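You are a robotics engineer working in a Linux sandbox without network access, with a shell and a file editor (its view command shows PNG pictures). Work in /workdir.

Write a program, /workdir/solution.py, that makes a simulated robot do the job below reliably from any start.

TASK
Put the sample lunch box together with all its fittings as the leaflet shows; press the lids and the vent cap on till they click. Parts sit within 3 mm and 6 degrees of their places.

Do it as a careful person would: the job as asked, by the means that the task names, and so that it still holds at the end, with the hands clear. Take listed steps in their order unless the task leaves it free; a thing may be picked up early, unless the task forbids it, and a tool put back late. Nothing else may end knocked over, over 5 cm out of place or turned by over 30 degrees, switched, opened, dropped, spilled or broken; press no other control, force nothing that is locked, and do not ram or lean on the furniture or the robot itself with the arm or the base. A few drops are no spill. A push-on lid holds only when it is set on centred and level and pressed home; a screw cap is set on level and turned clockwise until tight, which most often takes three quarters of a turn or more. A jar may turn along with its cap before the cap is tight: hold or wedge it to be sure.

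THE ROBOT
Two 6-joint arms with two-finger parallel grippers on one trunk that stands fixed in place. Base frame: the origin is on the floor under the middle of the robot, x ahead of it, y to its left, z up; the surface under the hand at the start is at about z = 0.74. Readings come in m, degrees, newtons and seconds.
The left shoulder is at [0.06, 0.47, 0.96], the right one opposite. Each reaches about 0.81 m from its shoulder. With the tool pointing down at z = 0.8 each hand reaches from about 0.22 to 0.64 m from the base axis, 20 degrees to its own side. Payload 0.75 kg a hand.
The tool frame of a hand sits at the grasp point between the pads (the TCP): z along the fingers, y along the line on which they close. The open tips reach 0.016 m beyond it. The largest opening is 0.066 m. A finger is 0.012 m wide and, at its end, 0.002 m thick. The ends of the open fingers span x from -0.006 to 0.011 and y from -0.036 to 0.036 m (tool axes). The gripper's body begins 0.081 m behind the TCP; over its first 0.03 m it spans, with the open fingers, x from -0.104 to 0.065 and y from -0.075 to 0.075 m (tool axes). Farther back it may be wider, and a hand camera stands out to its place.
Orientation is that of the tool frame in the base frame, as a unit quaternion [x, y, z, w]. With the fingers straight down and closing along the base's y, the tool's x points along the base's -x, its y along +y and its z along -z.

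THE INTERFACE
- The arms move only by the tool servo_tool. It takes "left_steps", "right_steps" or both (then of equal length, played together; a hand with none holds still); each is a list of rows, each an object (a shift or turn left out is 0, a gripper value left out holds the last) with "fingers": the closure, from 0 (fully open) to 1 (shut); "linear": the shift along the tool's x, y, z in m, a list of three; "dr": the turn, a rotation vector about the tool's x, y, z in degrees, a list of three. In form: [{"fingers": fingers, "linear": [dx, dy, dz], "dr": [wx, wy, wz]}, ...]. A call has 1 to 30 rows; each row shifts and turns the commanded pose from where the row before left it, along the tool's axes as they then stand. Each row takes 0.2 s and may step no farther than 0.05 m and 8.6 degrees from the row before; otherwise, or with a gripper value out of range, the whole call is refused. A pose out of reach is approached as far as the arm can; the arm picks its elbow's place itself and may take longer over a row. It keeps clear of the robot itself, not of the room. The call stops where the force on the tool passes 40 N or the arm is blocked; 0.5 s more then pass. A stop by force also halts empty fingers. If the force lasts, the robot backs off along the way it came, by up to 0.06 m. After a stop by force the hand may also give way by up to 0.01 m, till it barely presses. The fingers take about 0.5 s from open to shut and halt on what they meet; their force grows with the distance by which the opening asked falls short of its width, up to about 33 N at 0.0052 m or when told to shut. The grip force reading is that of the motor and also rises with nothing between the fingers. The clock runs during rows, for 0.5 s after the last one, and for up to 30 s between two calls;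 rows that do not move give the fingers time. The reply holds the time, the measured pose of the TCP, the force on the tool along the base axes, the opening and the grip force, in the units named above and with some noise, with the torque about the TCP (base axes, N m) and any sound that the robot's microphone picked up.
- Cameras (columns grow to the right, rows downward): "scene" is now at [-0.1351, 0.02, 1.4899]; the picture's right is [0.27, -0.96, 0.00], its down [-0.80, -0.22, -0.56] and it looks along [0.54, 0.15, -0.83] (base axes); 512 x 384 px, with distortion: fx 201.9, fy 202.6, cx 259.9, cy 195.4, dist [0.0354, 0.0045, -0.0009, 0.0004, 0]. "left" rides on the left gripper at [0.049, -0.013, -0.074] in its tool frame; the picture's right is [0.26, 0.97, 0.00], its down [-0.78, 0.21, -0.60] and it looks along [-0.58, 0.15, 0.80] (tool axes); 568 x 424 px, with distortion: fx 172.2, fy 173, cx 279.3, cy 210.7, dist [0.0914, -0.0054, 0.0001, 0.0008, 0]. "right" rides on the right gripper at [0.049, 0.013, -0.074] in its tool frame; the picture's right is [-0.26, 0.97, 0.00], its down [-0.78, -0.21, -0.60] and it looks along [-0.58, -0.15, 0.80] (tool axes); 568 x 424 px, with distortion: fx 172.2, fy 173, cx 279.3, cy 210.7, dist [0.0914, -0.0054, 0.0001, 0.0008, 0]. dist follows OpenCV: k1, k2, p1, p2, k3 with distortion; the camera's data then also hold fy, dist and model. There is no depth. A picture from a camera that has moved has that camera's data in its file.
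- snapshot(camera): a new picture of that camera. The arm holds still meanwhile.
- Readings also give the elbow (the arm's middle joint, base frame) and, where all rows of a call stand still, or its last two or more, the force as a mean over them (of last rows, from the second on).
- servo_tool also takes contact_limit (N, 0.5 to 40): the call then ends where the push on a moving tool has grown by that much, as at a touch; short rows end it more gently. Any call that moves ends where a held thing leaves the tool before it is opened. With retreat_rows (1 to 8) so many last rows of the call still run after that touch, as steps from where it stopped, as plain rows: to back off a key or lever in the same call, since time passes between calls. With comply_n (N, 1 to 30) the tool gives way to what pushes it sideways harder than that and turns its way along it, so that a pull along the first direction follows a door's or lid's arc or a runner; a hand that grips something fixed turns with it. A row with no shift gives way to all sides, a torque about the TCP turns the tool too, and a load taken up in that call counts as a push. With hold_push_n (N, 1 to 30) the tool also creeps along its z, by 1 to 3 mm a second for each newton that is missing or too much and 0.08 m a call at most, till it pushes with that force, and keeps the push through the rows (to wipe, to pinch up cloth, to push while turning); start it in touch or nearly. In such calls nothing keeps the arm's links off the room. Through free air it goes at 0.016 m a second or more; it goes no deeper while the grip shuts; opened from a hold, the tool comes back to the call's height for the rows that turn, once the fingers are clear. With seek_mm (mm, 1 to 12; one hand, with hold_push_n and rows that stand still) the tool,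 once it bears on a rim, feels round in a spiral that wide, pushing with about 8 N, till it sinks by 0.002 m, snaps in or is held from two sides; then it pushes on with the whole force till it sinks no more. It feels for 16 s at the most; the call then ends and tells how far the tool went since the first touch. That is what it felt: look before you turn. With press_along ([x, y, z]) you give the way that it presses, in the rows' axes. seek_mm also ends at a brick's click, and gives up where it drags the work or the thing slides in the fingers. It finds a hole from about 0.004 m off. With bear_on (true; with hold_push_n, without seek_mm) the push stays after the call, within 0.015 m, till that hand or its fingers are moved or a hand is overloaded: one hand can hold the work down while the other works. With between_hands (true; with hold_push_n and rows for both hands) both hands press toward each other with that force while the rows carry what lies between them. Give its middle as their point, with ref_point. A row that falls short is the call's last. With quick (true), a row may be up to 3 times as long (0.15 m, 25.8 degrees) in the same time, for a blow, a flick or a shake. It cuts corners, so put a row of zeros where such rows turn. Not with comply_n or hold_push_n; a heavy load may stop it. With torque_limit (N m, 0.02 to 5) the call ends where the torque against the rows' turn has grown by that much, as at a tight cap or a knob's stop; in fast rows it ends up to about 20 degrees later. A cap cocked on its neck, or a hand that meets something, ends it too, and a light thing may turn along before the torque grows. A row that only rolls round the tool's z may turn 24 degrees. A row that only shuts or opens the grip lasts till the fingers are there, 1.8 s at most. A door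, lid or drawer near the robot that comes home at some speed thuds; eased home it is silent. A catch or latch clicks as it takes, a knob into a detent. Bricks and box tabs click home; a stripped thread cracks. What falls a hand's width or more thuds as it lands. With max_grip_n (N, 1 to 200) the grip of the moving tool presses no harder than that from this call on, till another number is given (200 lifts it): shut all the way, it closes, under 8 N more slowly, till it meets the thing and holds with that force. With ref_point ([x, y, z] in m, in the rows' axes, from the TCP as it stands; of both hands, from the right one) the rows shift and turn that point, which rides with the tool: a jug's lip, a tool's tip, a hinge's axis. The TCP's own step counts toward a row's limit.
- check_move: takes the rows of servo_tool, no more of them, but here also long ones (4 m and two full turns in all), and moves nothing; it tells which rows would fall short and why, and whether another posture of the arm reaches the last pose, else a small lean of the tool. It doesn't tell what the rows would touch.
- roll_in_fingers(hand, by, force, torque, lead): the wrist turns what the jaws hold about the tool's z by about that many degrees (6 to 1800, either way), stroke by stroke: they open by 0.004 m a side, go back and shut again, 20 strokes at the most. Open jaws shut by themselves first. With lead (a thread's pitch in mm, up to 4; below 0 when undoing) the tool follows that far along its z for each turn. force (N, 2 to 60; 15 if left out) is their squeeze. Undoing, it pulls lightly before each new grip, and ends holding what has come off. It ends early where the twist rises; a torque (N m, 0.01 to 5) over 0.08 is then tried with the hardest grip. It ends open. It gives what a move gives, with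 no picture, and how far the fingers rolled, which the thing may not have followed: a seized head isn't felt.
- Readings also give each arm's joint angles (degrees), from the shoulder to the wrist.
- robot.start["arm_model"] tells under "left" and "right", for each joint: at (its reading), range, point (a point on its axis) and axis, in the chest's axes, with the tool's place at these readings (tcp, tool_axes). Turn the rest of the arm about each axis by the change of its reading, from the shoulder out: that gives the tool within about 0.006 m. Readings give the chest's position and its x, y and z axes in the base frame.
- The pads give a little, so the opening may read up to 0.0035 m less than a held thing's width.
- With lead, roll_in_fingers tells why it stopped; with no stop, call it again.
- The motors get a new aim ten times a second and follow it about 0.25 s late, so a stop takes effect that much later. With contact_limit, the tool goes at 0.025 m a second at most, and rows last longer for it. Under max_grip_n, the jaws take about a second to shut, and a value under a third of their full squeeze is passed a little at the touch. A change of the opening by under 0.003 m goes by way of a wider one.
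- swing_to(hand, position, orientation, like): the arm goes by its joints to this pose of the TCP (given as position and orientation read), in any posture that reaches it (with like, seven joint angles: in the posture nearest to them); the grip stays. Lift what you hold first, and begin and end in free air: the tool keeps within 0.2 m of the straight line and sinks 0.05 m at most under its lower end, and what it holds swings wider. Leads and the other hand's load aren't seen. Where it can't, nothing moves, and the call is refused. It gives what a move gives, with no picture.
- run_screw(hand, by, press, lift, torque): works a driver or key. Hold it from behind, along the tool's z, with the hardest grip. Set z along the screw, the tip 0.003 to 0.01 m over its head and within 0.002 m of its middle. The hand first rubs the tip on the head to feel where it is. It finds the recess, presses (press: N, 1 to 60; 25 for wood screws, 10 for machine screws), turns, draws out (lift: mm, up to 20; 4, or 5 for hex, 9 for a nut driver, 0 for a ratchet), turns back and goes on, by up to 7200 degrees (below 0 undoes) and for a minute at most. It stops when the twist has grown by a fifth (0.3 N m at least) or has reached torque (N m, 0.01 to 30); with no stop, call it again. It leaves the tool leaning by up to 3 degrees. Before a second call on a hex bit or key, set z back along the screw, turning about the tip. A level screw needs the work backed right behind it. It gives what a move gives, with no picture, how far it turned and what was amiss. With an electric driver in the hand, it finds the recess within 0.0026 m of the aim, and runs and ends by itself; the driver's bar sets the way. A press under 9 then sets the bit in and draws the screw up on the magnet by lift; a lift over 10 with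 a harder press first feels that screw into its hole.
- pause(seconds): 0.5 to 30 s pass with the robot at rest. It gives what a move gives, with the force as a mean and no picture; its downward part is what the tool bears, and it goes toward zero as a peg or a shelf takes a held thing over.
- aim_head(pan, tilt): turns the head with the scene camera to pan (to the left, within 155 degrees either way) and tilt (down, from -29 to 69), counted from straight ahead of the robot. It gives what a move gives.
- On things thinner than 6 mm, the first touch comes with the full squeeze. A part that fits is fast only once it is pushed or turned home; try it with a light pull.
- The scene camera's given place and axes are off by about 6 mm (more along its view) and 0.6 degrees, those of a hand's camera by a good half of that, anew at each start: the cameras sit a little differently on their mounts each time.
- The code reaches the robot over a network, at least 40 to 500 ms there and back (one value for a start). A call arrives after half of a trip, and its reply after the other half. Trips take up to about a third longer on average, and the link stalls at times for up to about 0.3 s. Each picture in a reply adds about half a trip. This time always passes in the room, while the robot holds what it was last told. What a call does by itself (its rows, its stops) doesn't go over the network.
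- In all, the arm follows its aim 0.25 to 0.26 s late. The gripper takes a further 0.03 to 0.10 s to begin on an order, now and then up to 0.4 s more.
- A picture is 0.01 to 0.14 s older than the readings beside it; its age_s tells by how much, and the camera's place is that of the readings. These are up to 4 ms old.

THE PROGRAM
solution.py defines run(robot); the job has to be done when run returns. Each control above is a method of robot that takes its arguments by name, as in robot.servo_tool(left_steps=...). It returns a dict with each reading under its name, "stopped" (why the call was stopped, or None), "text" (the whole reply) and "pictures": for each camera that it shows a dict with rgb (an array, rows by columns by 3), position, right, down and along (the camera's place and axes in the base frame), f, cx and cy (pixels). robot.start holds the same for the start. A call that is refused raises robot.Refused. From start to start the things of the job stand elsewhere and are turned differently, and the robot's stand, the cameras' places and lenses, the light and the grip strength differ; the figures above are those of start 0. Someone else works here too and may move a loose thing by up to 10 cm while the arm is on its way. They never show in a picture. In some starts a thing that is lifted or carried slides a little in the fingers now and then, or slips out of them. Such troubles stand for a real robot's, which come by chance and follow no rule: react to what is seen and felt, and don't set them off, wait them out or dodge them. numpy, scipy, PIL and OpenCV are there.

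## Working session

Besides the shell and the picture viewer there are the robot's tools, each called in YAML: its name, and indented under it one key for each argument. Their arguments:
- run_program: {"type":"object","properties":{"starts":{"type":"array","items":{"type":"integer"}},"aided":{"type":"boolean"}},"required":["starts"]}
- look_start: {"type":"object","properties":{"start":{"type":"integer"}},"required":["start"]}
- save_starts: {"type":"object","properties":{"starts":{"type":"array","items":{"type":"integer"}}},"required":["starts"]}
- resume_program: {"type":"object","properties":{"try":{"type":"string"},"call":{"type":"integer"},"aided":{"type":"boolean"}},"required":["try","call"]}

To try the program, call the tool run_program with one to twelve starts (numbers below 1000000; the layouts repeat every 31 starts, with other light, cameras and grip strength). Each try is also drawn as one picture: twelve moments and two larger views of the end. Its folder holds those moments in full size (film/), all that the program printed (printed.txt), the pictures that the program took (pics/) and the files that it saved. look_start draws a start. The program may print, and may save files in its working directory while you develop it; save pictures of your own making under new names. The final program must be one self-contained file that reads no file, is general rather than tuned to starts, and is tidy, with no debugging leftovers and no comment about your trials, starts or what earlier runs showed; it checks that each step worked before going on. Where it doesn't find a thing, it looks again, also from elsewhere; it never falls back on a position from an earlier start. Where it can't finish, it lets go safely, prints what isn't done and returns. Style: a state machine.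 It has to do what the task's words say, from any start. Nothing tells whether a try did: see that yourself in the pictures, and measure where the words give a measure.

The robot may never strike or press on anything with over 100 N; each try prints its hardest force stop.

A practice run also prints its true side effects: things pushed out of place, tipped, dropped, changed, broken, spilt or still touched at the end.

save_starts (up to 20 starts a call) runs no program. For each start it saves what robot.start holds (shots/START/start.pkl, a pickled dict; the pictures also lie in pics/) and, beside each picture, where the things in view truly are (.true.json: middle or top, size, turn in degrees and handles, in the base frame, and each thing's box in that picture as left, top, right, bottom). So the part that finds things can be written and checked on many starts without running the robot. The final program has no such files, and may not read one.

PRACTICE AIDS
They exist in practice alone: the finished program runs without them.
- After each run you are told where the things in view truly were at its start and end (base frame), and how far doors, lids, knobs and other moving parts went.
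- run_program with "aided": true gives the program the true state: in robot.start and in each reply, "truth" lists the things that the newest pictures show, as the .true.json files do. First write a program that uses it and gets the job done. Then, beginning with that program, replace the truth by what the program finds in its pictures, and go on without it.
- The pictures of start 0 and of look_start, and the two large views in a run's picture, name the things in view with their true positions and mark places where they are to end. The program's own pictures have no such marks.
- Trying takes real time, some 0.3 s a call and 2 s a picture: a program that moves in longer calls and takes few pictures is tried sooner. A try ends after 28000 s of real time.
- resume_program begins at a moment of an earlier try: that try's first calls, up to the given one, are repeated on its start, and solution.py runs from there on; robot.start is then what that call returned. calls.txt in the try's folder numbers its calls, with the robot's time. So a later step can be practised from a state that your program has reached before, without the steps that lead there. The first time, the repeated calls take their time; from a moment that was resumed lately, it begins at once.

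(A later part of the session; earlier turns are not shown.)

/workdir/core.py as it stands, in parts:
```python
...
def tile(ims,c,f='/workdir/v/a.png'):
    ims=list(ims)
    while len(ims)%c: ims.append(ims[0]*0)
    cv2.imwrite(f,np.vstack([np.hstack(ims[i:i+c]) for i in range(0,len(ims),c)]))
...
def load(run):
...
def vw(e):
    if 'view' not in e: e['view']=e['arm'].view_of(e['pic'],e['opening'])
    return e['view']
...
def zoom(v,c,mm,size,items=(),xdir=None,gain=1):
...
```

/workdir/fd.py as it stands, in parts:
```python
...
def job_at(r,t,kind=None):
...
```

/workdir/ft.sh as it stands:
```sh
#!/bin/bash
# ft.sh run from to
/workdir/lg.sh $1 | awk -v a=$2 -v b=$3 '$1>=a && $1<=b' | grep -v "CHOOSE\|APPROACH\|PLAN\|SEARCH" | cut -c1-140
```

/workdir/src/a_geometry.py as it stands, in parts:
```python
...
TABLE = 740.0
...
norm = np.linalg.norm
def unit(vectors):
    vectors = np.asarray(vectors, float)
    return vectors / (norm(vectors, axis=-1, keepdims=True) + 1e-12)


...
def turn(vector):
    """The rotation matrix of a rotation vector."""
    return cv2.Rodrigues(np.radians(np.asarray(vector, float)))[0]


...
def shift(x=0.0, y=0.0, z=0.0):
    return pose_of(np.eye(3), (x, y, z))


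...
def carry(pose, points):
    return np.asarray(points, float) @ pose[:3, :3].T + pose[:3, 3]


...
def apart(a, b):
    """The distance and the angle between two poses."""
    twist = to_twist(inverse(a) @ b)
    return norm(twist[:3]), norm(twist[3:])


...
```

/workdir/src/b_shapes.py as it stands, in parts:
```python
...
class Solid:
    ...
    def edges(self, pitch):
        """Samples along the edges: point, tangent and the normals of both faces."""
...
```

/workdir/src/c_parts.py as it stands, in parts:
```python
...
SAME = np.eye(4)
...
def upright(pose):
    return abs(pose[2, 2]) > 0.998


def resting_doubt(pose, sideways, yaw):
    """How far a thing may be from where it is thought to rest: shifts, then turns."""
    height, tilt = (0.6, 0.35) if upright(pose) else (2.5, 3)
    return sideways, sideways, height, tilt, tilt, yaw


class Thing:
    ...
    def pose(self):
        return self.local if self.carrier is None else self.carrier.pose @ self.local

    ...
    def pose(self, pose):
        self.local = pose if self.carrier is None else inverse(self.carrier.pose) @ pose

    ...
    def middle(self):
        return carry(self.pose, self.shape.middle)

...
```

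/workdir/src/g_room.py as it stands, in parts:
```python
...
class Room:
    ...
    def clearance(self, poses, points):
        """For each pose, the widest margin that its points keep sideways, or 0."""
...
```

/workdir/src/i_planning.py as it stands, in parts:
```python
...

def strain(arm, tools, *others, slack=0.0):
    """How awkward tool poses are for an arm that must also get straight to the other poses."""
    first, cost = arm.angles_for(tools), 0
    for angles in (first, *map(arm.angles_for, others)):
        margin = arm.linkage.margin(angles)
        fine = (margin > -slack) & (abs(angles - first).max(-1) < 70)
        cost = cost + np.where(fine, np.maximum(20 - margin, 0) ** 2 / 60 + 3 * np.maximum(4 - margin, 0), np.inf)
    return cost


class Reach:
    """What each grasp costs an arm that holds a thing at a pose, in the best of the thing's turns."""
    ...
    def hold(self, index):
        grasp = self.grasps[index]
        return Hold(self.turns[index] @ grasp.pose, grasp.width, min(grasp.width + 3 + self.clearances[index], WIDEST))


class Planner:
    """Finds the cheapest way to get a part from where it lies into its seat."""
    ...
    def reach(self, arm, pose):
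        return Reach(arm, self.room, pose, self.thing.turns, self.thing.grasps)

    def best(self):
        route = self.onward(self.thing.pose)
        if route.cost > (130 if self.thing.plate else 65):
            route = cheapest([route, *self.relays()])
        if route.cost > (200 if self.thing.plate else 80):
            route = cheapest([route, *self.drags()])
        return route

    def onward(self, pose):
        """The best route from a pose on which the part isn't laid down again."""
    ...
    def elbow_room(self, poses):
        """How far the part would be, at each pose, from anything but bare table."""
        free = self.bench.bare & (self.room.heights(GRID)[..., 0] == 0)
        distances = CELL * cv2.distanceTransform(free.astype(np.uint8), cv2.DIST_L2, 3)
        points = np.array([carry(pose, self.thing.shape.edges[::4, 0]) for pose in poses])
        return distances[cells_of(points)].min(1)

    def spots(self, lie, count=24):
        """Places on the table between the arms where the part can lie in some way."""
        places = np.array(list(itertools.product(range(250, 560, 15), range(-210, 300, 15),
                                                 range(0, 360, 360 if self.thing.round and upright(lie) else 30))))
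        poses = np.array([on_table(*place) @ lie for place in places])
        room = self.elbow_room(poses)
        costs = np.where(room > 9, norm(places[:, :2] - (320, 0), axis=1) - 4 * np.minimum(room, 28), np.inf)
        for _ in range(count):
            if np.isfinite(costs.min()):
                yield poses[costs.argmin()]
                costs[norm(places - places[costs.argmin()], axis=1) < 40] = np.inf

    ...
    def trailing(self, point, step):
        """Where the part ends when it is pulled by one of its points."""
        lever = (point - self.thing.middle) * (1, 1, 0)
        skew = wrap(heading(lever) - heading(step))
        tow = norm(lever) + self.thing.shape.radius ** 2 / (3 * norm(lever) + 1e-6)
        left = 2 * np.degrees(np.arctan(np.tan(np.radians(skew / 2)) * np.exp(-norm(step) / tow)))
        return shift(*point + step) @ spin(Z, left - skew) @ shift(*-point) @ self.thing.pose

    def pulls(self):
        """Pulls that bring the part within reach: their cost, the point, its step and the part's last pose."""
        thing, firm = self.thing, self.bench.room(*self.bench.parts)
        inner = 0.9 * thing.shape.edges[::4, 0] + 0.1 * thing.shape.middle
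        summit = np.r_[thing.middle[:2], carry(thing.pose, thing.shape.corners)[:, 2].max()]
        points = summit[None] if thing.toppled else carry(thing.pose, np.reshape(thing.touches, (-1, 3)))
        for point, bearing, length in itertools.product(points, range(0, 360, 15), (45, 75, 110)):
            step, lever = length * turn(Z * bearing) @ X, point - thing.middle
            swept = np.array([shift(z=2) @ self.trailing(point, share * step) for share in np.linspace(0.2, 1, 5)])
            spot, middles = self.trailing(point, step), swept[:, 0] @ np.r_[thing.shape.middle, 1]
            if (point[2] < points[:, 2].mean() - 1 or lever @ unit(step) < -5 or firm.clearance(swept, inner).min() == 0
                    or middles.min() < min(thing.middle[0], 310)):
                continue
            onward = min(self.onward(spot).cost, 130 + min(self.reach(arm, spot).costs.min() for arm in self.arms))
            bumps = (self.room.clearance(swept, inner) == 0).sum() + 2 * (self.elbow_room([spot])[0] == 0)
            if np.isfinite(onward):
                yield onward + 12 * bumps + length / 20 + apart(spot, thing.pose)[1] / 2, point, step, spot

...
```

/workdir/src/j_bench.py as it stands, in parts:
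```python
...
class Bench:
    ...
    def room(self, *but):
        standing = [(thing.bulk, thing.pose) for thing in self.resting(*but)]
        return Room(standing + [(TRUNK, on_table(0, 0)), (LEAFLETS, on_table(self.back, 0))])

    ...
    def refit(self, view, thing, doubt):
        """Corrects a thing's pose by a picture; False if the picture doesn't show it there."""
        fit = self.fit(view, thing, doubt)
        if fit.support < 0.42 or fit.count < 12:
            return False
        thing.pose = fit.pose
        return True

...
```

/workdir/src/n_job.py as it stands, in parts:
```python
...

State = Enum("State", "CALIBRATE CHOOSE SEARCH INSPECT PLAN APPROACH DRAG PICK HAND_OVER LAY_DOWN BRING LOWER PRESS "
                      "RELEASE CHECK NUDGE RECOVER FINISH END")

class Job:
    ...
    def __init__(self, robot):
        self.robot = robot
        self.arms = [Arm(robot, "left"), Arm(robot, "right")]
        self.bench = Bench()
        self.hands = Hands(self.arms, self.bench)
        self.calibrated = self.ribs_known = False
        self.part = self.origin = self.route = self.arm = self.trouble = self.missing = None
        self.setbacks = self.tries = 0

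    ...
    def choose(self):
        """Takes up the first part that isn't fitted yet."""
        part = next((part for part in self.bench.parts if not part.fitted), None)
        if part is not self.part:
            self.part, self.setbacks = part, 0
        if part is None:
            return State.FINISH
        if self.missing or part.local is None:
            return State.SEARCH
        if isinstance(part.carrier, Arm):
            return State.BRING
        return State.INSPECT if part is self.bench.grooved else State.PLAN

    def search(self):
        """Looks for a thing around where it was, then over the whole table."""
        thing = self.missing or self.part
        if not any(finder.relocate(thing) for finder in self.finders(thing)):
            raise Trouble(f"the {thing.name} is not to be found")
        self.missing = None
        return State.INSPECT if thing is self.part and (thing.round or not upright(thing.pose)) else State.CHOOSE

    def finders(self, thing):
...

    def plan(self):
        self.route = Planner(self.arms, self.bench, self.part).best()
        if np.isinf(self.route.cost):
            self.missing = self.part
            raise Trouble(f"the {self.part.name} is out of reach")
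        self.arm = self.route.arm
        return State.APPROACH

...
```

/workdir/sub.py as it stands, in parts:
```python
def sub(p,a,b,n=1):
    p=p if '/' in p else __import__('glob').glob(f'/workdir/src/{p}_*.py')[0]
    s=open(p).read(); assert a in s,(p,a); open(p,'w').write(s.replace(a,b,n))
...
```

```bash
cd /workdir && ./ft.sh 029_start97 0 470 | grep -v "cal " | head -50; cat src/k_finding.py; cat show.py
```

```text
0 CALIBRATE
125 RECOVER !! the box is not where it was
125 CALIBRATE
253 find#38 grooved divider [142. 139. 124. 119.] err [-1.8 2.1 -4.6] up [0. -1. 0.] tilt 59
253 off box [-2.5 1.6 0.6] -0.25
253 INSPECT
307 find#40 grooved divider [121. 118. 116. 99.] err [-7.9 0.5 4.5] up [0. 0.8 0.6] tilt 59
307 RECOVER !! the grooved divider is out of reach
325 line dz 35 miss [-1.7 1.5 -2.6] w 66.0
339 find#42 grooved divider [153. 153. 152. 152.] err [-3.9 0.7 -5.3] up [0. -1. 0.1] tilt 59
339 INSPECT
364 find#44 grooved divider [116. 114. 113. 111.] err [-7.6 0.8 4.2] up [0. 0.8 0.6] tilt 59
364 RECOVER !! the grooved divider is out of reach
379 line dz 29 miss [-1.1 2.9 -1.9] w 66.0
391 find#46 grooved divider [151. 151. 150. 149.] err [-3.8 1.4 2.1] up [0. -0.7 -0.7] tilt 59
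391 INSPECT
412 find#48 grooved divider [113. 110. 106. 101.] err [-7.8 0.2 4.4] up [0. 0.8 0.6] tilt 59
412 RECOVER !! the grooved divider is out of reach
430 line dz 49 miss [-1. 2. -1.4] w 66.0
444 find#50 grooved divider [155. 155. 152. 152.] err [-3.5 1.4 0.3] up [0. -0.7 -0.7] tilt 59
444 INSPECT
464 find#52 grooved divider [117. 110. 109. 96.] err [-7.7 0.5 4.6] up [0. 0.8 0.6] tilt 59
464 RECOVER !! the grooved divider is out of reach


# ---------------------------------------------------------------- finding things

def table_tint(views):
    """The commonest colour on the middle of the table, in the camera's own values."""
    grid = np.stack(np.meshgrid(np.arange(330, 640, 5), np.arange(-260, 330, 5), TABLE), -1).reshape(-1, 3)
    values = []
    for view in views:
        pixels = view.pixels(grid)
        values += list(sample(cv2.blur(view.rgb, (3, 3)), pixels)[view.shows(pixels)] * view.tint)
    values = np.array(values)
    values = values[values.mean(1) > 0.75 * np.percentile(values.mean(1), 80)]
    tint = max(values[::len(values) // 60], key=lambda value: (angle_between(values, value) < 1.2).sum())
    for _ in range(2):
        tint = np.median(values[angle_between(values, tint) < 1.5], axis=0)
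    return tint


class Finder:
    """Finds things by their colour and footprint in views that are laid onto the table."""

    Sighting = namedtuple("Sighting", "merit thing pose")

    def __init__(self, bench, views, centre=np.zeros(3), radius=np.inf):
        self.bench, self.views, self.likeness = bench, views, {}
        self.region = (norm((GRID - centre)[..., :2], axis=-1) < radius) & bench.area

    def bare_table(self):
        """The cells in which some view shows the table's top."""
        bare = np.zeros(GRID.shape[:2], bool)
        for view in self.views:
            pixels = view.pixels(GRID)
            rgb = sample(cv2.blur(view.rgb, (3, 3)), pixels)
            bare |= view.shows(pixels) & (angle_between(rgb, np.ones(3)) < 2) & (rgb.mean(-1) > 0.5)
        return bare

    def patches(self, view, colour):
        """Where a view shows a colour, apart from known things."""
        if (view, colour) not in self.likeness:
            self.likeness[view, colour] = view.likeness(colour)
        image, holder = self.likeness[view, colour], self.bench.holder
        if colour == "white" and holder.placed:
            before_wood = cv2.erode(view.silhouette(holder.shape, holder.pose), np.ones((5, 5), np.uint8))
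            image = np.maximum(image, before_wood * np.clip((view.rgb[..., 2] - 0.7) / 0.25, 0, 1))
        for thing in self.bench.known():
            if thing.shape.colour == colour:
                image = image * (1 - view.silhouette(thing.shape, thing.pose, 1))
        return image

    def layer(self, colour, heights):
        """How much of a colour the views show at some height above each cell."""
        total, count = np.zeros((2, *GRID.shape[:2]), np.float32)
        for view in self.views:
            pixels = view.pixels(GRID + heights[..., None] * Z)
            weight = view.shows(pixels) * unit(view.pose[:3, 3] - GRID)[..., 2] ** 3
            total, count = total + weight * sample(self.patches(view, colour), pixels), count + weight
        return (total / (count + 0.05)).astype(np.float32)

    def stencil(self, shape, pose):
        """Weights that sum to 1 inside a footprint and to -1 in a band around it."""
        half = int((shape.radius + 16) / CELL)
        inside = np.zeros((4 * (2 * half + 1),) * 2, np.uint8)
        for solid in shape.solids:
            corners = 4 * (carry(pose, solid.corners)[:, 1::-1] / CELL + half) + 2
            cv2.fillConvexPoly(inside, cv2.convexHull(corners.astype(np.int32)), 1)
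        away = cv2.distanceTransform(1 - inside, cv2.DIST_L2, 3) * CELL / 4
        band = (away > 1.5) & (away < 8)
        weights = (inside / inside.sum() - band / band.sum()).astype(np.float32)
        return 16 * cv2.resize(weights, None, fx=0.25, fy=0.25, interpolation=cv2.INTER_AREA)

    def candidates(self, thing, lie, count):
        """The places that best match the footprint of a thing that lies in one way."""
        height = max(thing.shape.solids, key=lambda solid: solid.hull.volume).corners @ lie[2, :3] + lie[2, 3]
        floor = self.bench.floor(thing, lie)
        layer = self.layer(thing.shape.colour, floor + height.max())
        yaws = [0] if thing.round and abs(lie[2, 2]) > 0.9 else np.arange(0, 180, 4)
        scores = np.array([cv2.filter2D(layer, -1, self.stencil(thing.shape, spin(Z, yaw) @ lie)) for yaw in yaws])
        best, rack = scores.max(0) * self.region, self.bench.rack
        if rack.placed:
            best *= rack.shape.gap(carry(inverse(rack.pose), GRID + 8 * Z)) > 4
        for _ in range(count):
            cell = np.unravel_index(best.argmax(), best.shape)
            if best[cell] > 0.12:
                yaw = yaws[scores[(slice(None), *cell)].argmax()]
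                yield best[cell], shift(z=floor[cell]) @ on_table(*GRID[cell][:2], yaw)
            best[norm(GRID - GRID[cell], axis=-1) < max(0.6 * thing.shape.radius, 25)] = 0

    def overlap(self, matcher, pose):
        """How well a shape's silhouette and the patch of its colour agree, from 0 to 1."""
        view, eye = matcher.view, matcher.view.pose[:3, 3]
        pixels = np.argwhere(view.silhouette(matcher.shape, pose, 6) > view.masked)
        pixels = pixels[::len(pixels) // 1000 + 1]
        points = eye + view.rays(pixels[:, ::-1])
        depth = matcher.shape.depth(eye, points, pose)
        expected = np.isfinite(depth)
        for shape, place in matcher.others:
            expected &= depth < shape.depth(eye, points, place)
        seen = self.patches(view, matcher.shape.colour)[tuple(pixels.T)]
        return np.minimum(seen, expected).sum() / (np.maximum(seen, expected).sum() + 1)

    def confirm(self, thing, pose):
        """Fits a thing in the views that show it best: how well it suits them, and its pose."""
        matchers = [self.bench.matcher(view, thing) for view in self.views]
        counts = [len(matcher.visible(pose)[0]) for matcher in matchers]
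        frame = adjoint(inverse(pose) @ shift(*carry(pose, thing.shape.middle)))
        covariance, merits = frame @ spread(*resting_doubt(pose, 2.5, 2.5)) @ frame.T, []
        for index in np.argsort(counts)[:-4:-1]:
            if counts[index] >= max(10, 0.5 * max(counts)):
                fit = matchers[index].fit(pose, covariance)
                pose, covariance = fit.pose, fit.covariance + frame @ spread(0.8, 0.8, 0.2, 0.1, 0.1, 0.3) @ frame.T
                merits.append(fit.count and fit.support + self.overlap(matchers[index], pose) / 2)
        return np.mean(merits or [0]), pose

    def tumbled(self, shape, guess):
        """The pose near a guess, in any attitude, in which a shape's edges best line the patches of its colour."""
        middle, random = carry(guess, shape.middle), np.random.default_rng(0)
        points, _, first, second = random.permutation(shape.edges)[:60].transpose(1, 0, 2)
        points = np.r_[points - unit(first + second), points + 3 * unit(first + second)] - shape.middle
        weights = np.repeat((1, -0.6), len(points) // 2) / len(self.views)
        levers = norm(np.cross(points[:, None], np.eye(3)), axis=-1).max(0)
        turns = Rotation.from_matrix(guess[:3, :3]) * Rotation.from_rotvec(random.normal(0, 25, (400, 3)) / levers)
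        places = np.tile(middle, (400, 1))
        for doubt, count in zip(np.geomspace(8, 0.5, 24), np.geomspace(400, 8, 24).astype(int)):
            parents = np.repeat(np.arange(count), 2000 // count)
            steps = random.normal(size=(2, len(parents), 3)) * doubt * (np.diff(parents, prepend=-1) == 0)[:, None]
            turns, places = turns[parents] * Rotation.from_rotvec(steps[0] / levers), places[parents] + steps[1]
            moved = points @ turns.as_matrix().transpose(0, 2, 1) + places[:, None]
            scores = np.minimum(moved[..., 2].min(1) + 4 - TABLE, 0)
            for view in self.views:
                blur = 0.6 * doubt * view.focal[0] / norm(view.pose[:3, 3] - middle)
                patches = np.where(view.masked, 0.4, self.patches(view, shape.colour))
                scores += sample(cv2.GaussianBlur(patches, (0, 0), blur), view.pixels(moved)) @ weights
            order = np.argsort(-scores)
            best = order[np.sort(np.unique(parents[order], return_index=True)[1])]
            turns, places = turns[best], places[best]
        return pose_of(turns[0].as_matrix(), places[0]) @ shift(*-shape.middle)

    def sightings(self, thing, fallen):
        """How a thing may be lying; one that may have fallen can also lean on something."""
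        lies = thing.lies if fallen or thing.plate else thing.lies[:1]
        places = [(score, place, lie) for lie in lies for score, place in self.candidates(thing, lie, 4)]
        places.sort(key=lambda place: -place[0])
        for rank, (score, place, lie) in enumerate(places):
            if score < (0.25 if thing.round else 0.45) * places[0][0]:
                break
            turns = TWOFOLD[:1 + (len(thing.turns) == 1 or not upright(lie))]
            guesses = [(place @ turned @ lie, place[2, 3] > TABLE + 10) for turned in turns]
            if fallen and rank < 2:
                _, pose = self.confirm(thing, self.tumbled(thing.shape, place @ lie))
                guesses += [(variant, True) for variant in thing.lookalikes(pose)]
            for guess, odd in guesses:
                merit, pose = self.confirm(thing, guess)
                yield self.Sighting(merit + score / 2 - 0.15 * odd, thing, pose)

    def find(self, things, fallen=False):
        """Gives each of the things the best place that no other of them explains better."""
        for thing in things:
            thing.carrier = thing.local = None
        found = [sighting for thing in things for sighting in self.sightings(thing, fallen)]
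        for merit, thing, pose in sorted(found, key=lambda sighting: -sighting.merit):
            middle = carry(pose, thing.shape.middle)
            if thing.local is None and merit > 0.75 and not any(
                    other.shape.colour == thing.shape.colour and norm((other.middle - middle)[:2]) < 22
                    for other in things if other.local is not None):
                thing.pose = pose
        return found

    def roughly(self, thing):
        """About where a large thing stands, from views whose cameras' poses are still in doubt."""
        fits = [Matcher(view, thing.shape).fit(place, spread(14, 14, 5, 2.5, 2.5, 4), 3, 0.55)
                for _, place in self.candidates(thing, SAME, 3) for view in self.views]
        best = max(fits, key=lambda fit: (fit.support - 0.35) * fit.count, default=None)
        if best is None:
            raise Trouble(f"the {thing.name} is not to be seen")
        return on_table(*best.pose[:2, 3], heading(best.pose[:3, 0]) % 180 - 180)

    def take_stock(self):
        """Finds the parts and their neighbours, and how far the free table reaches."""
        bench, bare = self.bench, self.bare_table()
        for axis in (0, 1):
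            counts = (bare & self.region).sum(1 - axis)
            lines = np.moveaxis(GRID[..., axis], axis, 0)[counts > 0.25 * counts.max()]
            self.region &= (GRID[..., axis] > lines.min() - 5) & (GRID[..., axis] < lines.max() + 5)
        self.find([bench.holder, bench.rack])
        self.find(bench.parts[1:])
        bench.back = 15 + max(carry(thing.pose, thing.shape.corners)[:, 0].max()
                              for thing in bench.known(bench.grooved))
        self.region &= GRID[..., 0] < bench.back
        self.find([bench.grooved])
        bench.area = cv2.dilate(self.region.astype(np.uint8), np.ones((5, 41), np.uint8)) > 0
        bench.bare = bare | (Room([(thing.shape, thing.pose) for thing in bench.known()]).heights(GRID)[..., -1] > 0)

    def relocate(self, thing):
        """Finds one thing anew; False, with its pose as before, if it isn't in the views."""
        before = thing.carrier, thing.local
        self.find([thing], thing is not self.bench.landmark)
        if thing.local is None:
            thing.carrier, thing.local = before
            return False
        return True


def rib_ripple(view, pose, heights):
    """How much the shade changes across the ribs of a grooved divider, were it at this pose."""
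    across, up = np.meshgrid(np.arange(-14, 14.1, 0.5), np.linspace(*heights, 8))
    pixels = view.pixels(carry(pose, np.stack([across, np.full_like(up, 4), up], -1)))
    if not view.shows(pixels).all() or unit(carry(inverse(pose), view.pose[:3, 3]))[1] < 0.25:
        return 0.0
    shade = np.log(sample(view.rgb, pixels).mean((0, 2)) + 0.05)
    return abs(gaussian_filter1d(shade, 1) - gaussian_filter1d(shade, 8, mode="nearest"))[6:-6].mean()


def read_ribs(divider, views):
    """Turns the grooved divider's pose so that its ribs are where the views show them, if they do."""
    poses = [divider.pose @ flip for flip in FLIPS]
    top, middle, bottom = np.array([[max(rib_ripple(view, pose, zone) for view in views) for pose in poses]
                                    for zone in ((26, 31), (15, 21), (4, 9))])
    best = np.argmax(middle + top - bottom)
    if min(top[best], middle[best]) < 0.045:
        return False
    divider.pose = poses[best]
    return True


def end_ripples(thing, pose, views):
    """How uneven the shade is on the upper end of a round thing at this pose, in the views that face it."""
    radius, _, top = thing.shape.corners.max(0)
    grid = np.stack(np.meshgrid(*[np.linspace(-radius, radius, 25)] * 2, top), -1).reshape(-1, 3)
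    points = carry(pose, grid[norm(grid[:, :2], axis=1) < radius - 3])
    for view in views:
        pixels = view.pixels(points)
        seen = view.shows(pixels) & (sample(view.likeness(thing.shape.colour), pixels) > 0.3)
        if seen.mean() > 0.4 and unit(view.pose[:3, 3] - points.mean(0)) @ pose[:3, 2] > 0.3:
            yield np.log(sample(cv2.blur(view.rgb, (2, 2)), pixels)[seen].mean(1) + 0.05).std()


def read_mouth(thing, views):
    """Turns a round thing's pose so that its open end is where the views show a hollow."""
    ends = thing.pose, thing.flipped(thing.pose, X)
    hollowness = [sum(np.tanh((ripple - 0.09) / 0.04) for ripple in end_ripples(thing, end, views)) for end in ends]
    thing.pose = ends[np.argmin(hollowness) if thing.snaps else np.argmax(hollowness)]
# show.py run idx[,idx..] [mm] : fits of the pictures; mm>0 zooms on the first fit
from core import *
ims=[]
args=sys.argv[1:]; mm=float(args.pop()) if len(args)%2 else 0
for run,ii in zip(args[::2],args[1::2]):
  L=load(run)
  for i in map(int,ii.split(',')):
    e=L[i]; v=vw(e); B=Bench(); S={t.name:t.shape for t in B.things}
    items=[(S[f['name']],f['pose'],[(S[n],p) for n,p in f['poses'].items() if n!=f['name']]) for f in e['fits']]
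    im=zoom(v,carry(items[0][1],items[0][0].middle),mm,(420,360),items) if mm and items else draw(v,items,1.25)
    cv2.putText(im,'%s #%d '%(run,i)+' '.join('%s %.2f'%(f['name'][:9],f['support']) for f in e['fits']),(3,12),0,.4,(0,255,0)); ims.append(im)
tile(ims,min(len(ims),4 if mm else 2))
```

```bash
cd /workdir && cat src/g_room.py; grep -h "grooved" runs/02[67]_start66/out.txt | head -20 | cut -c1-170; ls -d runs/*_start4 runs/*_start35 runs/*_start66 2>/dev/null
```

```text
# ---------------------------------------------------------------- free room

class Room:
    """How high things stand on the table, with several margins around them."""

    CORNER, SIZE = np.array([100, -520]), np.array([720, 1100])
    MARGINS = (1, 2, 4, 7)

    def __init__(self, placed):
        heights = np.zeros(self.SIZE, np.uint8)
        solids = [carry(pose, solid.corners) for shape, pose in placed for solid in shape.solids]
        for corners in sorted(solids, key=lambda corners: corners[:, 2].max()):
            rim = cv2.convexHull((8 * (corners[:, :2] - self.CORNER)[:, ::-1]).astype(np.int32))
            cv2.fillConvexPoly(heights, rim, int(np.clip(corners[:, 2].max() - TABLE + 0.5, 0, 255)), shift=3)
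        self.maps = np.stack([cv2.dilate(heights, cv2.getStructuringElement(cv2.MORPH_ELLIPSE, (2 * margin + 1,) * 2))
                              for margin in self.MARGINS], -1)

    def heights(self, points):
        cells = np.clip(points[..., :2] - self.CORNER + 0.5, 0, self.SIZE - 1).astype(int)
        return self.maps[cells[..., 0], cells[..., 1]]

    def clearance(self, poses, points):
        """For each pose, the widest margin that its points keep sideways, or 0."""
        poses = np.asarray(poses, np.float32)
        points = points.astype(np.float32) @ poses[:, :3, :3].transpose(0, 2, 1) + poses[:, None, :3, 3]
        levels = points[..., 2:] - TABLE
        free = ((self.heights(points) <= np.maximum(levels, 0)) & (levels > -3)).all(1)
        return np.r_[0, self.MARGINS][free.sum(1)]


DOWN = spin(Y, 180)
BEARINGS = np.array([spin(Z, toward) @ spin(Y, -tilt) @ spin(Z, roll) @ DOWN for tilt in range(0, 61, 12)
                     for toward in range(-120, 121, 20 if tilt else 360) for roll in range(0, 360, 20)])


def viewpoint(arm, room, target, distance, wish):
    """Joint angles from which an arm's camera sees a point well; wish(angles, sights) adds to their cost."""
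    sights = unit([(0, -0.25, 1), (0, -0.42, 1), (0.5, -0.5, 1), (-0.5, -0.5, 1), (0, 0.1, 1)]) @ arm.mount[:3, :3].T
    spots = arm.mount[:3, 3] + np.concatenate([sights * distance * stretch for stretch in (1, 1.3, 1.8)])
    costs = np.repeat(np.add.outer((0, 30, 70), (2, 0, 15, 15, 20)).ravel(), len(BEARINGS)).astype(float)
    poses = np.concatenate([shift(*target) @ BEARINGS @ shift(*-spot) for spot in spots])
    angles, sights = arm.angles_for(poses), unit(target - (poses @ arm.mount)[:, :3, 3])
    costs += wish(angles, sights)
    order = np.flatnonzero(arm.linkage.margin(angles) > 4)
    order = order[np.argsort(costs[order])]
    hand = hand_points(WIDEST)
    for first in range(0, len(order), 100):
        some = order[first:first + 100]
        clear = room.clearance(shift(z=-25) @ poses[some], hand) == Room.MARGINS[-1]
        if clear.any():
            return angles[some[clear][0]], costs[some[clear][0]]
    return None, np.inf
127   find#19 grooved divider [155. 151. 136. 131.] err [-4.8  2.5 -4.3] up [-0. -1.  0.] tilt 59
179   find#21 grooved divider [132. 128. 124. 123.] err [-9.7  2.3  4.5] up [0.  0.8 0.6] tilt 59
179 PLAN grooved divider
179 RECOVER !! the grooved divider is out of reach
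197 SEARCH grooved divider
208   find#23 grooved divider [163. 162. 146. 145.] err [-4.9  2.1 -8. ] up [ 0.  -1.  -0.1] tilt 59
243   find#25 grooved divider [134. 130. 127. 123.] err [-9.3  2.1  4.7] up [0.  0.8 0.6] tilt 59
243 PLAN grooved divider
264   fit#26 grooved divider  0.91 115 d [-0.8 -1.  -2.3 -1.8  0.8  1. ] err [-6.9  1.1 -1.5] tilt 59
266   fit#27 grooved divider  0.63 130 d [-3.7  0.9  4.3 -9.1  2.5 -5. ] err [-6.6  0.1  0.8] tilt 63
272 RECOVER !! the fingers don't get down to the grooved divider
300   find#29 grooved divider [168. 161. 145. 141.] err [-4.9  1.9  0.3] up [-0. -1. -0.] tilt 90
300 PLAN grooved divider
323   fit#30 grooved divider  0.99 135 d [-0.8 -0.1  0.4 -0.3 -1.3 -0. ] err [-5.6  1.7  0.7] tilt 90
325   fit#31 grooved divider  0.98 146 d [ 0.2 -0.3  0.2 -0.2 -0.3 -0. ] err [-5.5  1.5  1. ] tilt 90
332   fit#32 grooved divider tight 0.98 101 d [ 0.8  0.2  0.2  0.3 -0.4 -0.9] err [-5.4  2.1 -0.1] tilt 90
332   fit#32 grooved divider loose 0.98 101 d [ 0.8  0.2  0.2  0.4 -0.2 -0.9] err [-5.5  2.1 -0. ] tilt 90
342   fit#33 grooved divider tight 0.96 100 d [-0.8 -0.2  0.3  0.   0.4 -0.8] err [0.1 2.5 1.1] tilt 89
342   fit#33 grooved divider loose 0.96 100 d [-0.8 -0.2  0.4  0.   0.2 -0.8] err [0.1 2.5 1.2] tilt 89
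371   find#35 grooved divider [162. 159. 144. 141.] err [-0.8  2.   0.7] up [ 0. -1. -0.] tilt 90
runs/012_start4
runs/022_start4
runs/026_start66
runs/027_start66
```

```bash
cd /workdir && cat > e.py <<'E'
from fd import *
r='029_start97'
j,t=job_at(r,308,'plan'); L=load(r); g=j.bench.grooved
print(t,L[40]['truth']['grooved divider'],L[40]['truth']['divider holder'],L[0]['truth']['grooved divider'])
print(g.pose, g.middle, carry(g.pose,g.shape.corners)[:,2]-TABLE)
ims=[]
for i in (39,40,41,42):
    v=vw(L[i])
    ims.append(zoom(v,g.middle,190,(480,360),[(g.shape,g.pose),(j.bench.holder.shape,j.bench.holder.pose)]))
tile(ims,2)
E
python3 e.py
```

```text
306.9 {'name': 'grooved divider', 'centre': [0.368, 0.283, 0.748], 'size': [0.119, 0.009, 0.035], 'yaw': -89.0, 'tilt': 59, 'foot_top_z': [0.735, 0.761]} {'name': 'divider holder', 'centre': [0.453, 0.263, 0.748], 'size': [0.14, 0.085, 0.017], 'yaw': -61.0, 'tilt': 0, 'foot_top_z': [0.74, 0.757]} {'name': 'grooved divider', 'centre': [0.368, 0.283, 0.748], 'size': [0.119, 0.009, 0.035], 'yaw': -89.0, 'tilt': 59, 'foot_top_z': [0.735, 0.761]}
[[ -0.    0.6  -0.8 375.2]
 [  1.    0.   -0.  283.8]
 [  0.   -0.8  -0.6 761.5]
 [  0.    0.    0.    1. ]] [363.1 283.6 748.6] [22.7  0.8 19.6 -2.3 23.4  1.4 20.3 -1.7 12.4 -1.4  8.5 -5.3 12.4 -1.4  8.5 -5.3 12.4 -1.4  8.5 -5.3 12.4 -1.4  8.5 -5.2]
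```

View /workdir/v/a.png

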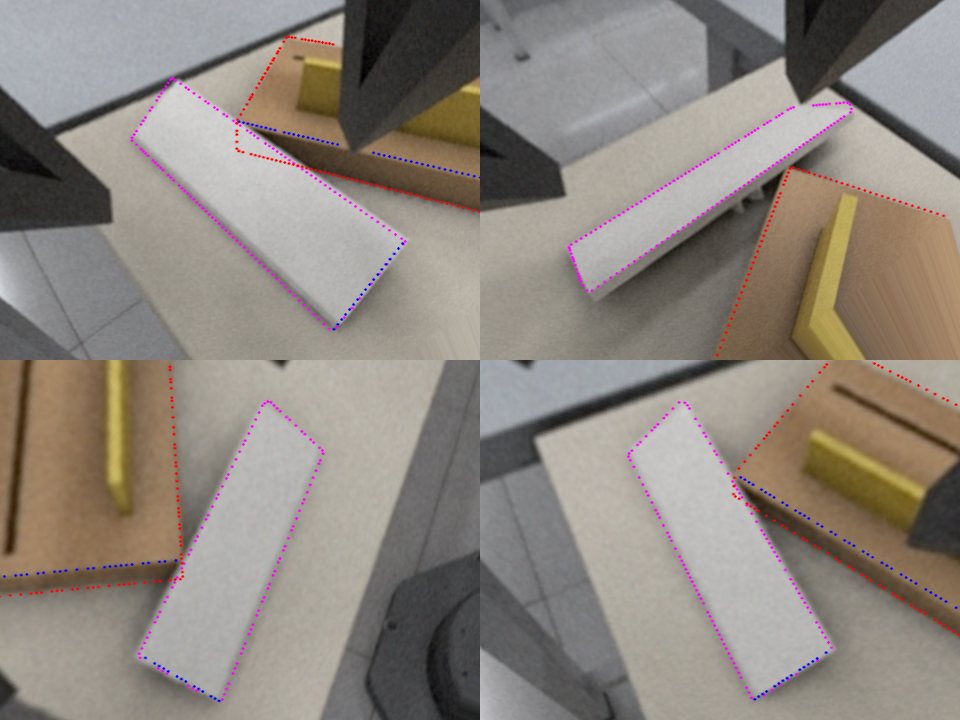

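```bash
cd /workdir && cat > e.py <<'E'
from fd import *
r='029_start97'
j,t=job_at(r,308,'plan'); g=j.bench.grooved
P=Planner(j.arms,j.bench,g)
for a in j.arms:
    for s in (0,2,4,6): print(a.side,s,Reach(a,P.room,g.pose,g.turns,g.grasps,s).costs.min())
thing, firm = g, j.bench.room(*j.bench.parts)
inner = 0.9 * thing.shape.edges[::4, 0] + 0.1 * thing.shape.middle
points=carry(thing.pose, np.reshape(thing.touches, (-1, 3))); print(points)
n=0
for point, bearing, length in itertools.product(points, range(0, 360, 15), (45, 75, 110)):
    step, lever = length * turn(Z * bearing) @ X, point - thing.middle
    swept = np.array([shift(z=2) @ P.trailing(point, share * step) for share in np.linspace(0.2, 1, 5)])
    spot, middles = P.trailing(point, step), swept[:, 0] @ np.r_[thing.shape.middle, 1]
    if (point[2] < points[:, 2].mean() - 1 or lever @ unit(step) < -5 or firm.clearance(swept, inner).min() == 0 or middles.min() < min(thing.middle[0], 310)): continue
    print(point,bearing,length,P.onward(spot).cost,[P.reach(a,spot).costs.min() for a in j.arms])
E
OMP_NUM_THREADS=1 python3 e.py
```

```text
left 0 inf
left 2 inf
left 4 0.05960035098737273
left 6 0.05960035098737273
right 0 inf
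right 2 inf
right 4 inf
right 6 inf
[[361.4 238.5 751.8]
 [363.9 238.6 748.7]
 [359.2 328.5 752.3]
 [361.7 328.6 749.2]]
[361.4 238.5 751.8] 0 45 inf [np.float64(inf), np.float64(inf)]
[361.4 238.5 751.8] 180 45 inf [np.float64(inf), np.float64(inf)]
[361.4 238.5 751.8] 180 75 inf [np.float64(inf), np.float64(inf)]
[361.4 238.5 751.8] 195 45 inf [np.float64(inf), np.float64(inf)]
[361.4 238.5 751.8] 195 75 inf [np.float64(inf), np.float64(inf)]
[361.4 238.5 751.8] 210 45 inf [np.float64(inf), np.float64(inf)]
[361.4 238.5 751.8] 210 75 inf [np.float64(inf), np.float64(inf)]
[361.4 238.5 751.8] 225 45 inf [np.float64(inf), np.float64(inf)]
[361.4 238.5 751.8] 225 75 inf [np.float64(inf), np.float64(inf)]
[361.4 238.5 751.8] 240 45 inf [np.float64(inf), np.float64(inf)]
[361.4 238.5 751.8] 240 75 inf [np.float64(inf), np.float64(inf)]
[361.4 238.5 751.8] 240 110 inf [np.float64(inf), np.float64(inf)]
[361.4 238.5 751.8] 255 45 inf [np.float64(inf), np.float64(inf)]
[361.4 238.5 751.8] 255 75 inf [np.float64(inf), np.float64(inf)]
[361.4 238.5 751.8] 255 110 inf [np.float64(inf), np.float64(inf)]
[361.4 238.5 751.8] 270 45 inf [np.float64(inf), np.float64(inf)]
[361.4 238.5 751.8] 270 75 inf [np.float64(inf), np.float64(inf)]
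[361.4 238.5 751.8] 270 110 inf [np.float64(inf), np.float64(inf)]
[361.4 238.5 751.8] 285 45 inf [np.float64(inf), np.float64(inf)]
[361.4 238.5 751.8] 285 75 inf [np.float64(inf), np.float64(inf)]
[361.4 238.5 751.8] 285 110 inf [np.float64(inf), np.float64(inf)]
[361.4 238.5 751.8] 300 45 inf [np.float64(inf), np.float64(inf)]
[361.4 238.5 751.8] 300 75 inf [np.float64(inf), np.float64(inf)]
[361.4 238.5 751.8] 300 110 inf [np.float64(inf), np.float64(inf)]
[361.4 238.5 751.8] 315 45 inf [np.float64(inf), np.float64(inf)]
[361.4 238.5 751.8] 315 75 inf [np.float64(inf), np.float64(inf)]
[361.4 238.5 751.8] 315 110 inf [np.float64(inf), np.float64(inf)]
[361.4 238.5 751.8] 330 45 inf [np.float64(inf), np.float64(inf)]
[361.4 238.5 751.8] 330 75 inf [np.float64(inf), np.float64(inf)]
[361.4 238.5 751.8] 345 45 inf [np.float64(inf), np.float64(inf)]
[359.2 328.5 752.3] 45 75 inf [np.float64(inf), np.float64(inf)]
[359.2 328.5 752.3] 45 110 inf [np.float64(inf), np.float64(inf)]
[359.2 328.5 752.3] 60 45 inf [np.float64(inf), np.float64(inf)]
[359.2 328.5 752.3] 60 75 inf [np.float64(inf), np.float64(inf)]
[359.2 328.5 752.3] 60 110 inf [np.float64(inf), np.float64(inf)]
[359.2 328.5 752.3] 75 45 inf [np.float64(inf), np.float64(inf)]
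[359.2 328.5 752.3] 75 75 inf [np.float64(inf), np.float64(inf)]
[359.2 328.5 752.3] 75 110 inf [np.float64(inf), np.float64(inf)]
[359.2 328.5 752.3] 90 45 inf [np.float64(inf), np.float64(inf)]
[359.2 328.5 752.3] 90 75 inf [np.float64(inf), np.float64(inf)]
[359.2 328.5 752.3] 90 110 inf [np.float64(inf), np.float64(inf)]
[359.2 328.5 752.3] 105 45 inf [np.float64(inf), np.float64(inf)]
[359.2 328.5 752.3] 105 75 inf [np.float64(inf), np.float64(inf)]
[359.2 328.5 752.3] 105 110 inf [np.float64(inf), np.float64(inf)]
[359.2 328.5 752.3] 120 45 inf [np.float64(inf), np.float64(inf)]
[359.2 328.5 752.3] 120 75 inf [np.float64(inf), np.float64(inf)]
[359.2 328.5 752.3] 120 110 inf [np.float64(inf), np.float64(inf)]
[359.2 328.5 752.3] 135 45 inf [np.float64(inf), np.float64(inf)]
[359.2 328.5 752.3] 135 75 inf [np.float64(inf), np.float64(inf)]
[359.2 328.5 752.3] 150 45 inf [np.float64(inf), np.float64(inf)]
[359.2 328.5 752.3] 150 75 inf [np.float64(inf), np.float64(inf)]
[359.2 328.5 752.3] 165 45 inf [np.float64(inf), np.float64(inf)]
[359.2 328.5 752.3] 165 75 inf [np.float64(inf), np.float64(inf)]
[359.2 328.5 752.3] 180 45 inf [np.float64(inf), np.float64(inf)]
[359.2 328.5 752.3] 180 75 inf [np.float64(inf), np.float64(inf)]
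```

```bash
cd /workdir && cat sub.py && cp -r src old/src_029 && cat > e.py <<'E'
from sub import *
sub('i','''            onward = min(self.onward(spot).cost, 130 + min(self.reach(arm, spot).costs.min() for arm in self.arms))
            bumps = (self.room.clearance(swept, inner) == 0).sum() + 2 * (self.elbow_room([spot])[0] == 0)
''','''            room = self.elbow_room([spot])[0]
            onward = min(self.onward(spot).cost, 130 + min(self.reach(arm, spot).costs.min() for arm in self.arms),
                         700 + unhandiness(spot[:2, 3], room) if room else np.inf)
            bumps = (self.room.clearance(swept, inner) == 0).sum() + 2 * (room == 0)
''')
sub('i','''        """Pulls that bring the part within reach: their cost, the point, its step and the part's last pose."""''',
'''        """Pulls that bring the part within reach, or else into the open: cost, point, its step and the last pose."""''')
sub('i','''np.where(room > 9, norm(places[:, :2] - (320, 0), axis=1) - 4 * np.minimum(room, 28), np.inf)''','''np.where(room > 9, unhandiness(places[:, :2], room), np.inf)''')
sub('i','''def strain(arm''','''def unhandiness(places, room):
    """How poor places on the table are to work at, with so much room around them."""
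    return norm(places - (320, 0), axis=-1) - 4 * np.minimum(room, 28)


def strain(arm''')
sub('n','''State = Enum("State", "CALIBRATE CHOOSE SEARCH INSPECT PLAN APPROACH DRAG PICK HAND_OVER LAY_DOWN BRING LOWER PRESS "
                      "RELEASE CHECK NUDGE RECOVER FINISH END")''','''State = Enum("State", "CALIBRATE CHOOSE SEARCH INSPECT REVIEW PLAN APPROACH DRAG PICK HAND_OVER LAY_DOWN BRING LOWER "
                      "PRESS RELEASE CHECK NUDGE RECOVER FINISH END")''')
sub('n','self.setbacks = self.tries = 0','self.setbacks = self.tries = self.reviews = 0')
sub('n','''        return State.INSPECT if part is self.bench.grooved else State.PLAN
''','''        if part is self.bench.lid and self.reviews < 4:
            return State.REVIEW
        return State.INSPECT if part is self.bench.grooved else State.PLAN
''')
sub('n','''        return State.INSPECT if thing is self.part and (thing.round or not upright(thing.pose)) else State.CHOOSE
''','''        doubtful = thing.round or thing.slides or not upright(thing.pose)
        return State.INSPECT if thing is self.part and doubtful else State.CHOOSE
''')
sub('n','''    def plan(self):
''','''    def review(self):
        """Before the lid goes on, sees that no loose piece has been shifted since it was laid in."""
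        bench = self.bench
        self.reviews += 1
        for piece in (part for part in bench.parts if part.slides):
            view = self.hands.view(piece.middle, 150, -Z)
            if (bench.refit(view, bench.box, resting_doubt(SAME, 4, 3))
                    and bench.refit(view, piece, resting_doubt(SAME, 2, 1.5))
                    and max(apart(piece.pose, piece.goal)) > 2):
                self.part, piece.fitted = piece, False
                return State.CHECK
        return State.PLAN

    def plan(self):
''')
E
python3 e.py && cat > e.py <<'E'
from fd import *
r='029_start97'
j,t=job_at(r,308,'plan'); g=j.bench.grooved
t0=time.time(); R=Planner(j.arms,j.bench,g).best(); print(R.cost,R.way,R.arm.side,R.spot[:3,3],g.pose[:3,3],(g.pose@R.hold.pose)[:3,2:],time.time()-t0)
r='029_start112'; L=load(r)
j,t=job_at(r,1073,'plan'); b=j.bench; sp=b.parts[7]
for i in (134,132):
    v=vw(L[i]); p=sp.local
    print(b.refit(v,b.box,resting_doubt(SAME,4,3)),b.refit(v,sp,resting_doubt(SAME,2,1.5)),apart(sp.pose,sp.goal)); sp.local=p
E
OMP_NUM_THREADS=1 python3 e.py; grep -h "find#.*\(fork\|spoon\|rest\)" runs/02[5-9]*/out.txt | sed 's/  */ /g' | cut -c1-150; grep -l "RESULT.* 1[78][0-9] \[" runs/02*/out.txt
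```

```text
def sub(p,a,b,n=1):
    p=p if '/' in p else __import__('glob').glob(f'/workdir/src/{p}_*.py')[0]
    s=open(p).read(); assert a in s,(p,a); open(p,'w').write(s.replace(a,b,n))
def cut(p,a,b,new):
    p=p if '/' in p else __import__('glob').glob(f'/workdir/src/{p}_*.py')[0]
    s=open(p).read(); i=s.index(a); j=s.index(b,i+1) if b else len(s); open(p,'w').write(s[:i]+new+s[j:])
899.4625412086359 Way.DRAG left [392.9 179.5 761.5] [375.2 283.8 761.5] [[ -0.  360. ]
 [ -0.  236. ]
 [ -1.  767.8]] 4.0948286056518555
True True (np.float64(2.3800982648185913), np.float64(0.21595772481823342))
True True (np.float64(2.2343344249070767), np.float64(0.21386287477176558))
783 find#80 cutlery rest [176. 113. 103. 102.] err [2.6 0.9 0.7] up [-0. -0. 1.] tilt 0
549 find#77 fork [158. 145. 139. 137.] err [ 1.5 -0.3 1. ] up [-0. 0. 1.] tilt 0
1025 find#131 fork [164. 142. 138. 133.] err [-3. 2.5 0.6] up [-0. -0. 1.] tilt 0
1060 find#133 fork [166. 141. 138. 131.] err [-3.1 2.2 0.4] up [-0. -0. 1.] tilt 0
1096 find#135 fork [164. 134. 134. 132.] err [-3.4 2.9 0.5] up [-0. -0. 1.] tilt 0
1132 find#137 fork [166. 144. 139. 136.] err [-3.3 2.8 0.6] up [-0. -0. 1.] tilt 0
1167 find#139 fork [166. 147. 139. 138.] err [-3.4 2.8 0.5] up [-0. -0. 1.] tilt 0
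1203 find#141 fork [165. 146. 143. 139.] err [-3. 2.5 0.5] up [-0. -0. 1.] tilt 0
1235 find#143 fork [164. 135. 133. 133.] err [-3.2 2.6 0.5] up [-0. -0. 1.] tilt 0
1264 find#145 fork [166. 150. 146. 141.] err [-3.2 2.8 0.6] up [-0. -0. 1.] tilt 0
1298 find#147 fork [166. 147. 146. 140.] err [-3.2 2.5 0.6] up [-0. -0. 1.] tilt 0
643 find#75 cutlery rest [177. 162. 146. 106.] err [1.7 4.5 0.7] up [-0. 0. 1.] tilt 0
1329 find#180 cutlery rest [151. 137. 118. 94.] err [0.7 0.5 0.4] up [-0. -0. 1.] tilt 0
1440 find#193 spoon []
1477 find#201 spoon []
1488 find#203 spoon []
1528 find#211 spoon []
1540 find#213 spoon []
1578 find#221 spoon []
1589 find#223 spoon []
1626 find#231 spoon []
1637 find#233 spoon []
1677 find#241 spoon []
1689 find#243 spoon []
1727 find#251 spoon []
1738 find#253 spoon []
1774 find#261 spoon []
1786 find#263 spoon []
1826 find#271 spoon []
1839 find#273 spoon []
1877 find#281 spoon []
1923 find#286 fork []
1962 find#294 fork [60. 59. 57. 56.]
1994 find#296 fork []
2036 find#304 fork []
2048 find#306 fork []
2088 find#314 fork [60. 55. 53. 51.]
2116 find#316 fork []
2154 find#324 fork []
2168 find#326 fork []
2210 find#334 fork [60. 55. 53. 51.]
2240 find#336 fork []
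2280 find#344 fork [58. 53. 49. 48.]
2310 find#346 fork []
2348 find#354 fork [59. 58. 58. 56.]
2380 find#356 fork []
2422 find#364 fork []
2435 find#366 fork []
2474 find#374 fork [56. 56. 55. 53.]
897 find#105 cutlery rest [159. 136. 109. 91.] err [2. 4.3 0.8] up [-0.1 0.1 1. ] tilt 5
926 find#108 cutlery rest [139. 106.] err [2. 3.9 0.8] up [-0.1 0.1 1. ] tilt 5
1016 find#119 spoon [126. 121. 121. 119.] err [ 6.8 0.7 -5.8] up [0. 0. 1.] tilt 11
1122 find#130 fork [159. 148. 126. 124.] err [6.7 3.4 0.4] up [ 0. 1. -0.] tilt 90
1162 find#133 fork [143. 114. 101. 101.] err [ 7.3 2.8 -0.1] up [0. 1. 0.] tilt 90
812 find#88 cutlery rest [29. 27. 26. 25.]
859 find#96 cutlery rest [62. 48. 37. 35.]
892 find#98 cutlery rest [41. 34. 29. 28.]
942 find#106 cutlery rest [67. 54. 40. 34.]
977 find#108 cutlery rest [28. 28. 24. 18.]
1025 find#116 cutlery rest [66. 52. 36. 34.]
1056 find#118 cutlery rest [41. 31. 29. 25.]
1103 find#126 cutlery rest [46. 41. 37. 35.]
1135 find#128 cutlery rest [48. 25. 25. 24.]
1184 find#136 cutlery rest [67. 50. 42. 33.]
1216 find#138 cutlery rest [25. 3.]
1262 find#146 cutlery rest [55. 50. 45. 34.]
1295 find#148 cutlery rest [60. 43. 31. 27.]
1342 find#156 cutlery rest [62. 48. 38. 34.]
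1373 find#158 cutlery rest [41. 38. 29. 26.]
1421 find#166 cutlery rest [66. 53. 40. 38.]
1450 find#168 cutlery rest []
1492 find#176 cutlery rest [69. 51. 46. 33.]
830 find#99 cutlery rest [72. 62. 61. 60.]
869 find#107 cutlery rest [130. 68. 49. 38.] err [ 0.3 -3. 0.7] up [-0. -0. 1.] tilt 0
975 find#118 spoon [159. 135. 124. 117.] err [ 0.1 -3.5 -1.3] up [ 0.1 -1. -0.1] tilt 90
1012 find#121 spoon [149. 130. 121. 117.] err [-0.3 -3.9 -0.3] up [ 0.1 -1. -0.1] tilt 90
1174 find#136 fork [159. 146. 145. 130.] err [-1.6 -1.8 0.5] up [ 0. -1. -0.] tilt 90
1216 find#139 fork [144. 123. 117. 117.] err [-1.5 -1.5 0.2] up [ 0. -1. -0.] tilt 90
1345 find#148 fork [159. 129. 128. 118.] err [-1.4 -3.3 0.5] up [ 0. -1. -0.] tilt 90
1381 find#151 fork [137. 109. 100. 96.] err [-1.4 -3.7 0. ] up [ 0. -1. -0.] tilt 90
1510 find#160 fork [157. 129. 127. 119.] err [-1.2 -2.6 0.6] up [ 0. -1. -0.1] tilt 90
1549 find#163 fork [139. 130. 128. 113.] err [-1.3 -2.3 -0.5] up [ 0. -1. -0.] tilt 90
1111 find#113 cutlery rest [161. 106. 82. 70.] err [-2.8 -0.5 0.2] up [0. 0. 1.] tilt 0
1214 find#124 spoon [152. 145. 139. 132.] err [-2. 3.9 3.1] up [ 0. -1. 0.] tilt 90
1248 find#127 spoon [145. 138. 130. 124.] err [-1.3 3. 2.3] up [ 0. -1. -0.] tilt 90
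1537 find#148 fork [167. 152. 142. 137.] err [-1.5 1. 0.8] up [-0. 0. 1.] tilt 0
792 find#87 cutlery rest [141. 125. 114. 104.] err [-1.5 -4.9 -4.1] up [ 0. -0. 1.] tilt 11
882 find#98 spoon [126. 125. 120. 120.] err [-5.4 -1.4 0.2] up [-0.1 -0.2 -1. ] tilt 174
916 find#101 spoon [116. 114. 112. 111.] err [43.5 14.7 4.6] up [ 0.1 -1. -0. ] tilt 174
1198 find#139 spoon [171. 155. 153. 138.] err [-3.8 -0.1 1.2] up [0.1 1. 0. ] tilt 90
1240 find#142 spoon [146. 137. 133. 123.] err [-3.1 -0.2 0.1] up [ 0. 1. -0.] tilt 90
1400 find#157 fork []
1443 find#165 fork []
1459 find#167 fork []
1505 find#175 fork []
1520 find#177 fork []
1564 find#185 fork []
1579 find#187 fork []
1621 find#195 fork []
1638 find#197 fork []
1684 find#205 fork []
1700 find#207 fork []
1743 find#215 fork [67. 67. 57. 56.]
1774 find#217 fork []
1816 find#225 fork []
1833 find#227 fork []
1879 find#235 fork [58. 56. 51. 51.]
1910 find#237 fork []
1953 find#245 fork []
934 find#100 spoon [168. 138. 134. 125.] err [-1.5 -0.5 0.7] up [ 0. -0. 1.] tilt 0
728 find#99 cutlery rest [172. 157. 141. 116.] err [2.4 2.7 1. ] up [0. 0. 1.] tilt 0
892 find#119 fork [107. 106. 105. 102.] err [ 3.4 1.6 -0.8] up [0. 0.3 0.9] tilt 117
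931 find#122 fork [107. 104. 103. 100.] err [ 4.6 2.3 -2.2] up [-0. -1. -0.2] tilt 117
990 find#126 fork [136. 130. 125. 124.] err [4.5 2.1 0.1] up [ 0. -0. 1.] tilt 180
651 find#85 fork [169. 138. 134. 130.] err [-4. 0. 1.1] up [0. 0. 1.] tilt 0
runs/024_start22/out.txt
runs/024_start30/out.txt
runs/029_start112/out.txt
```

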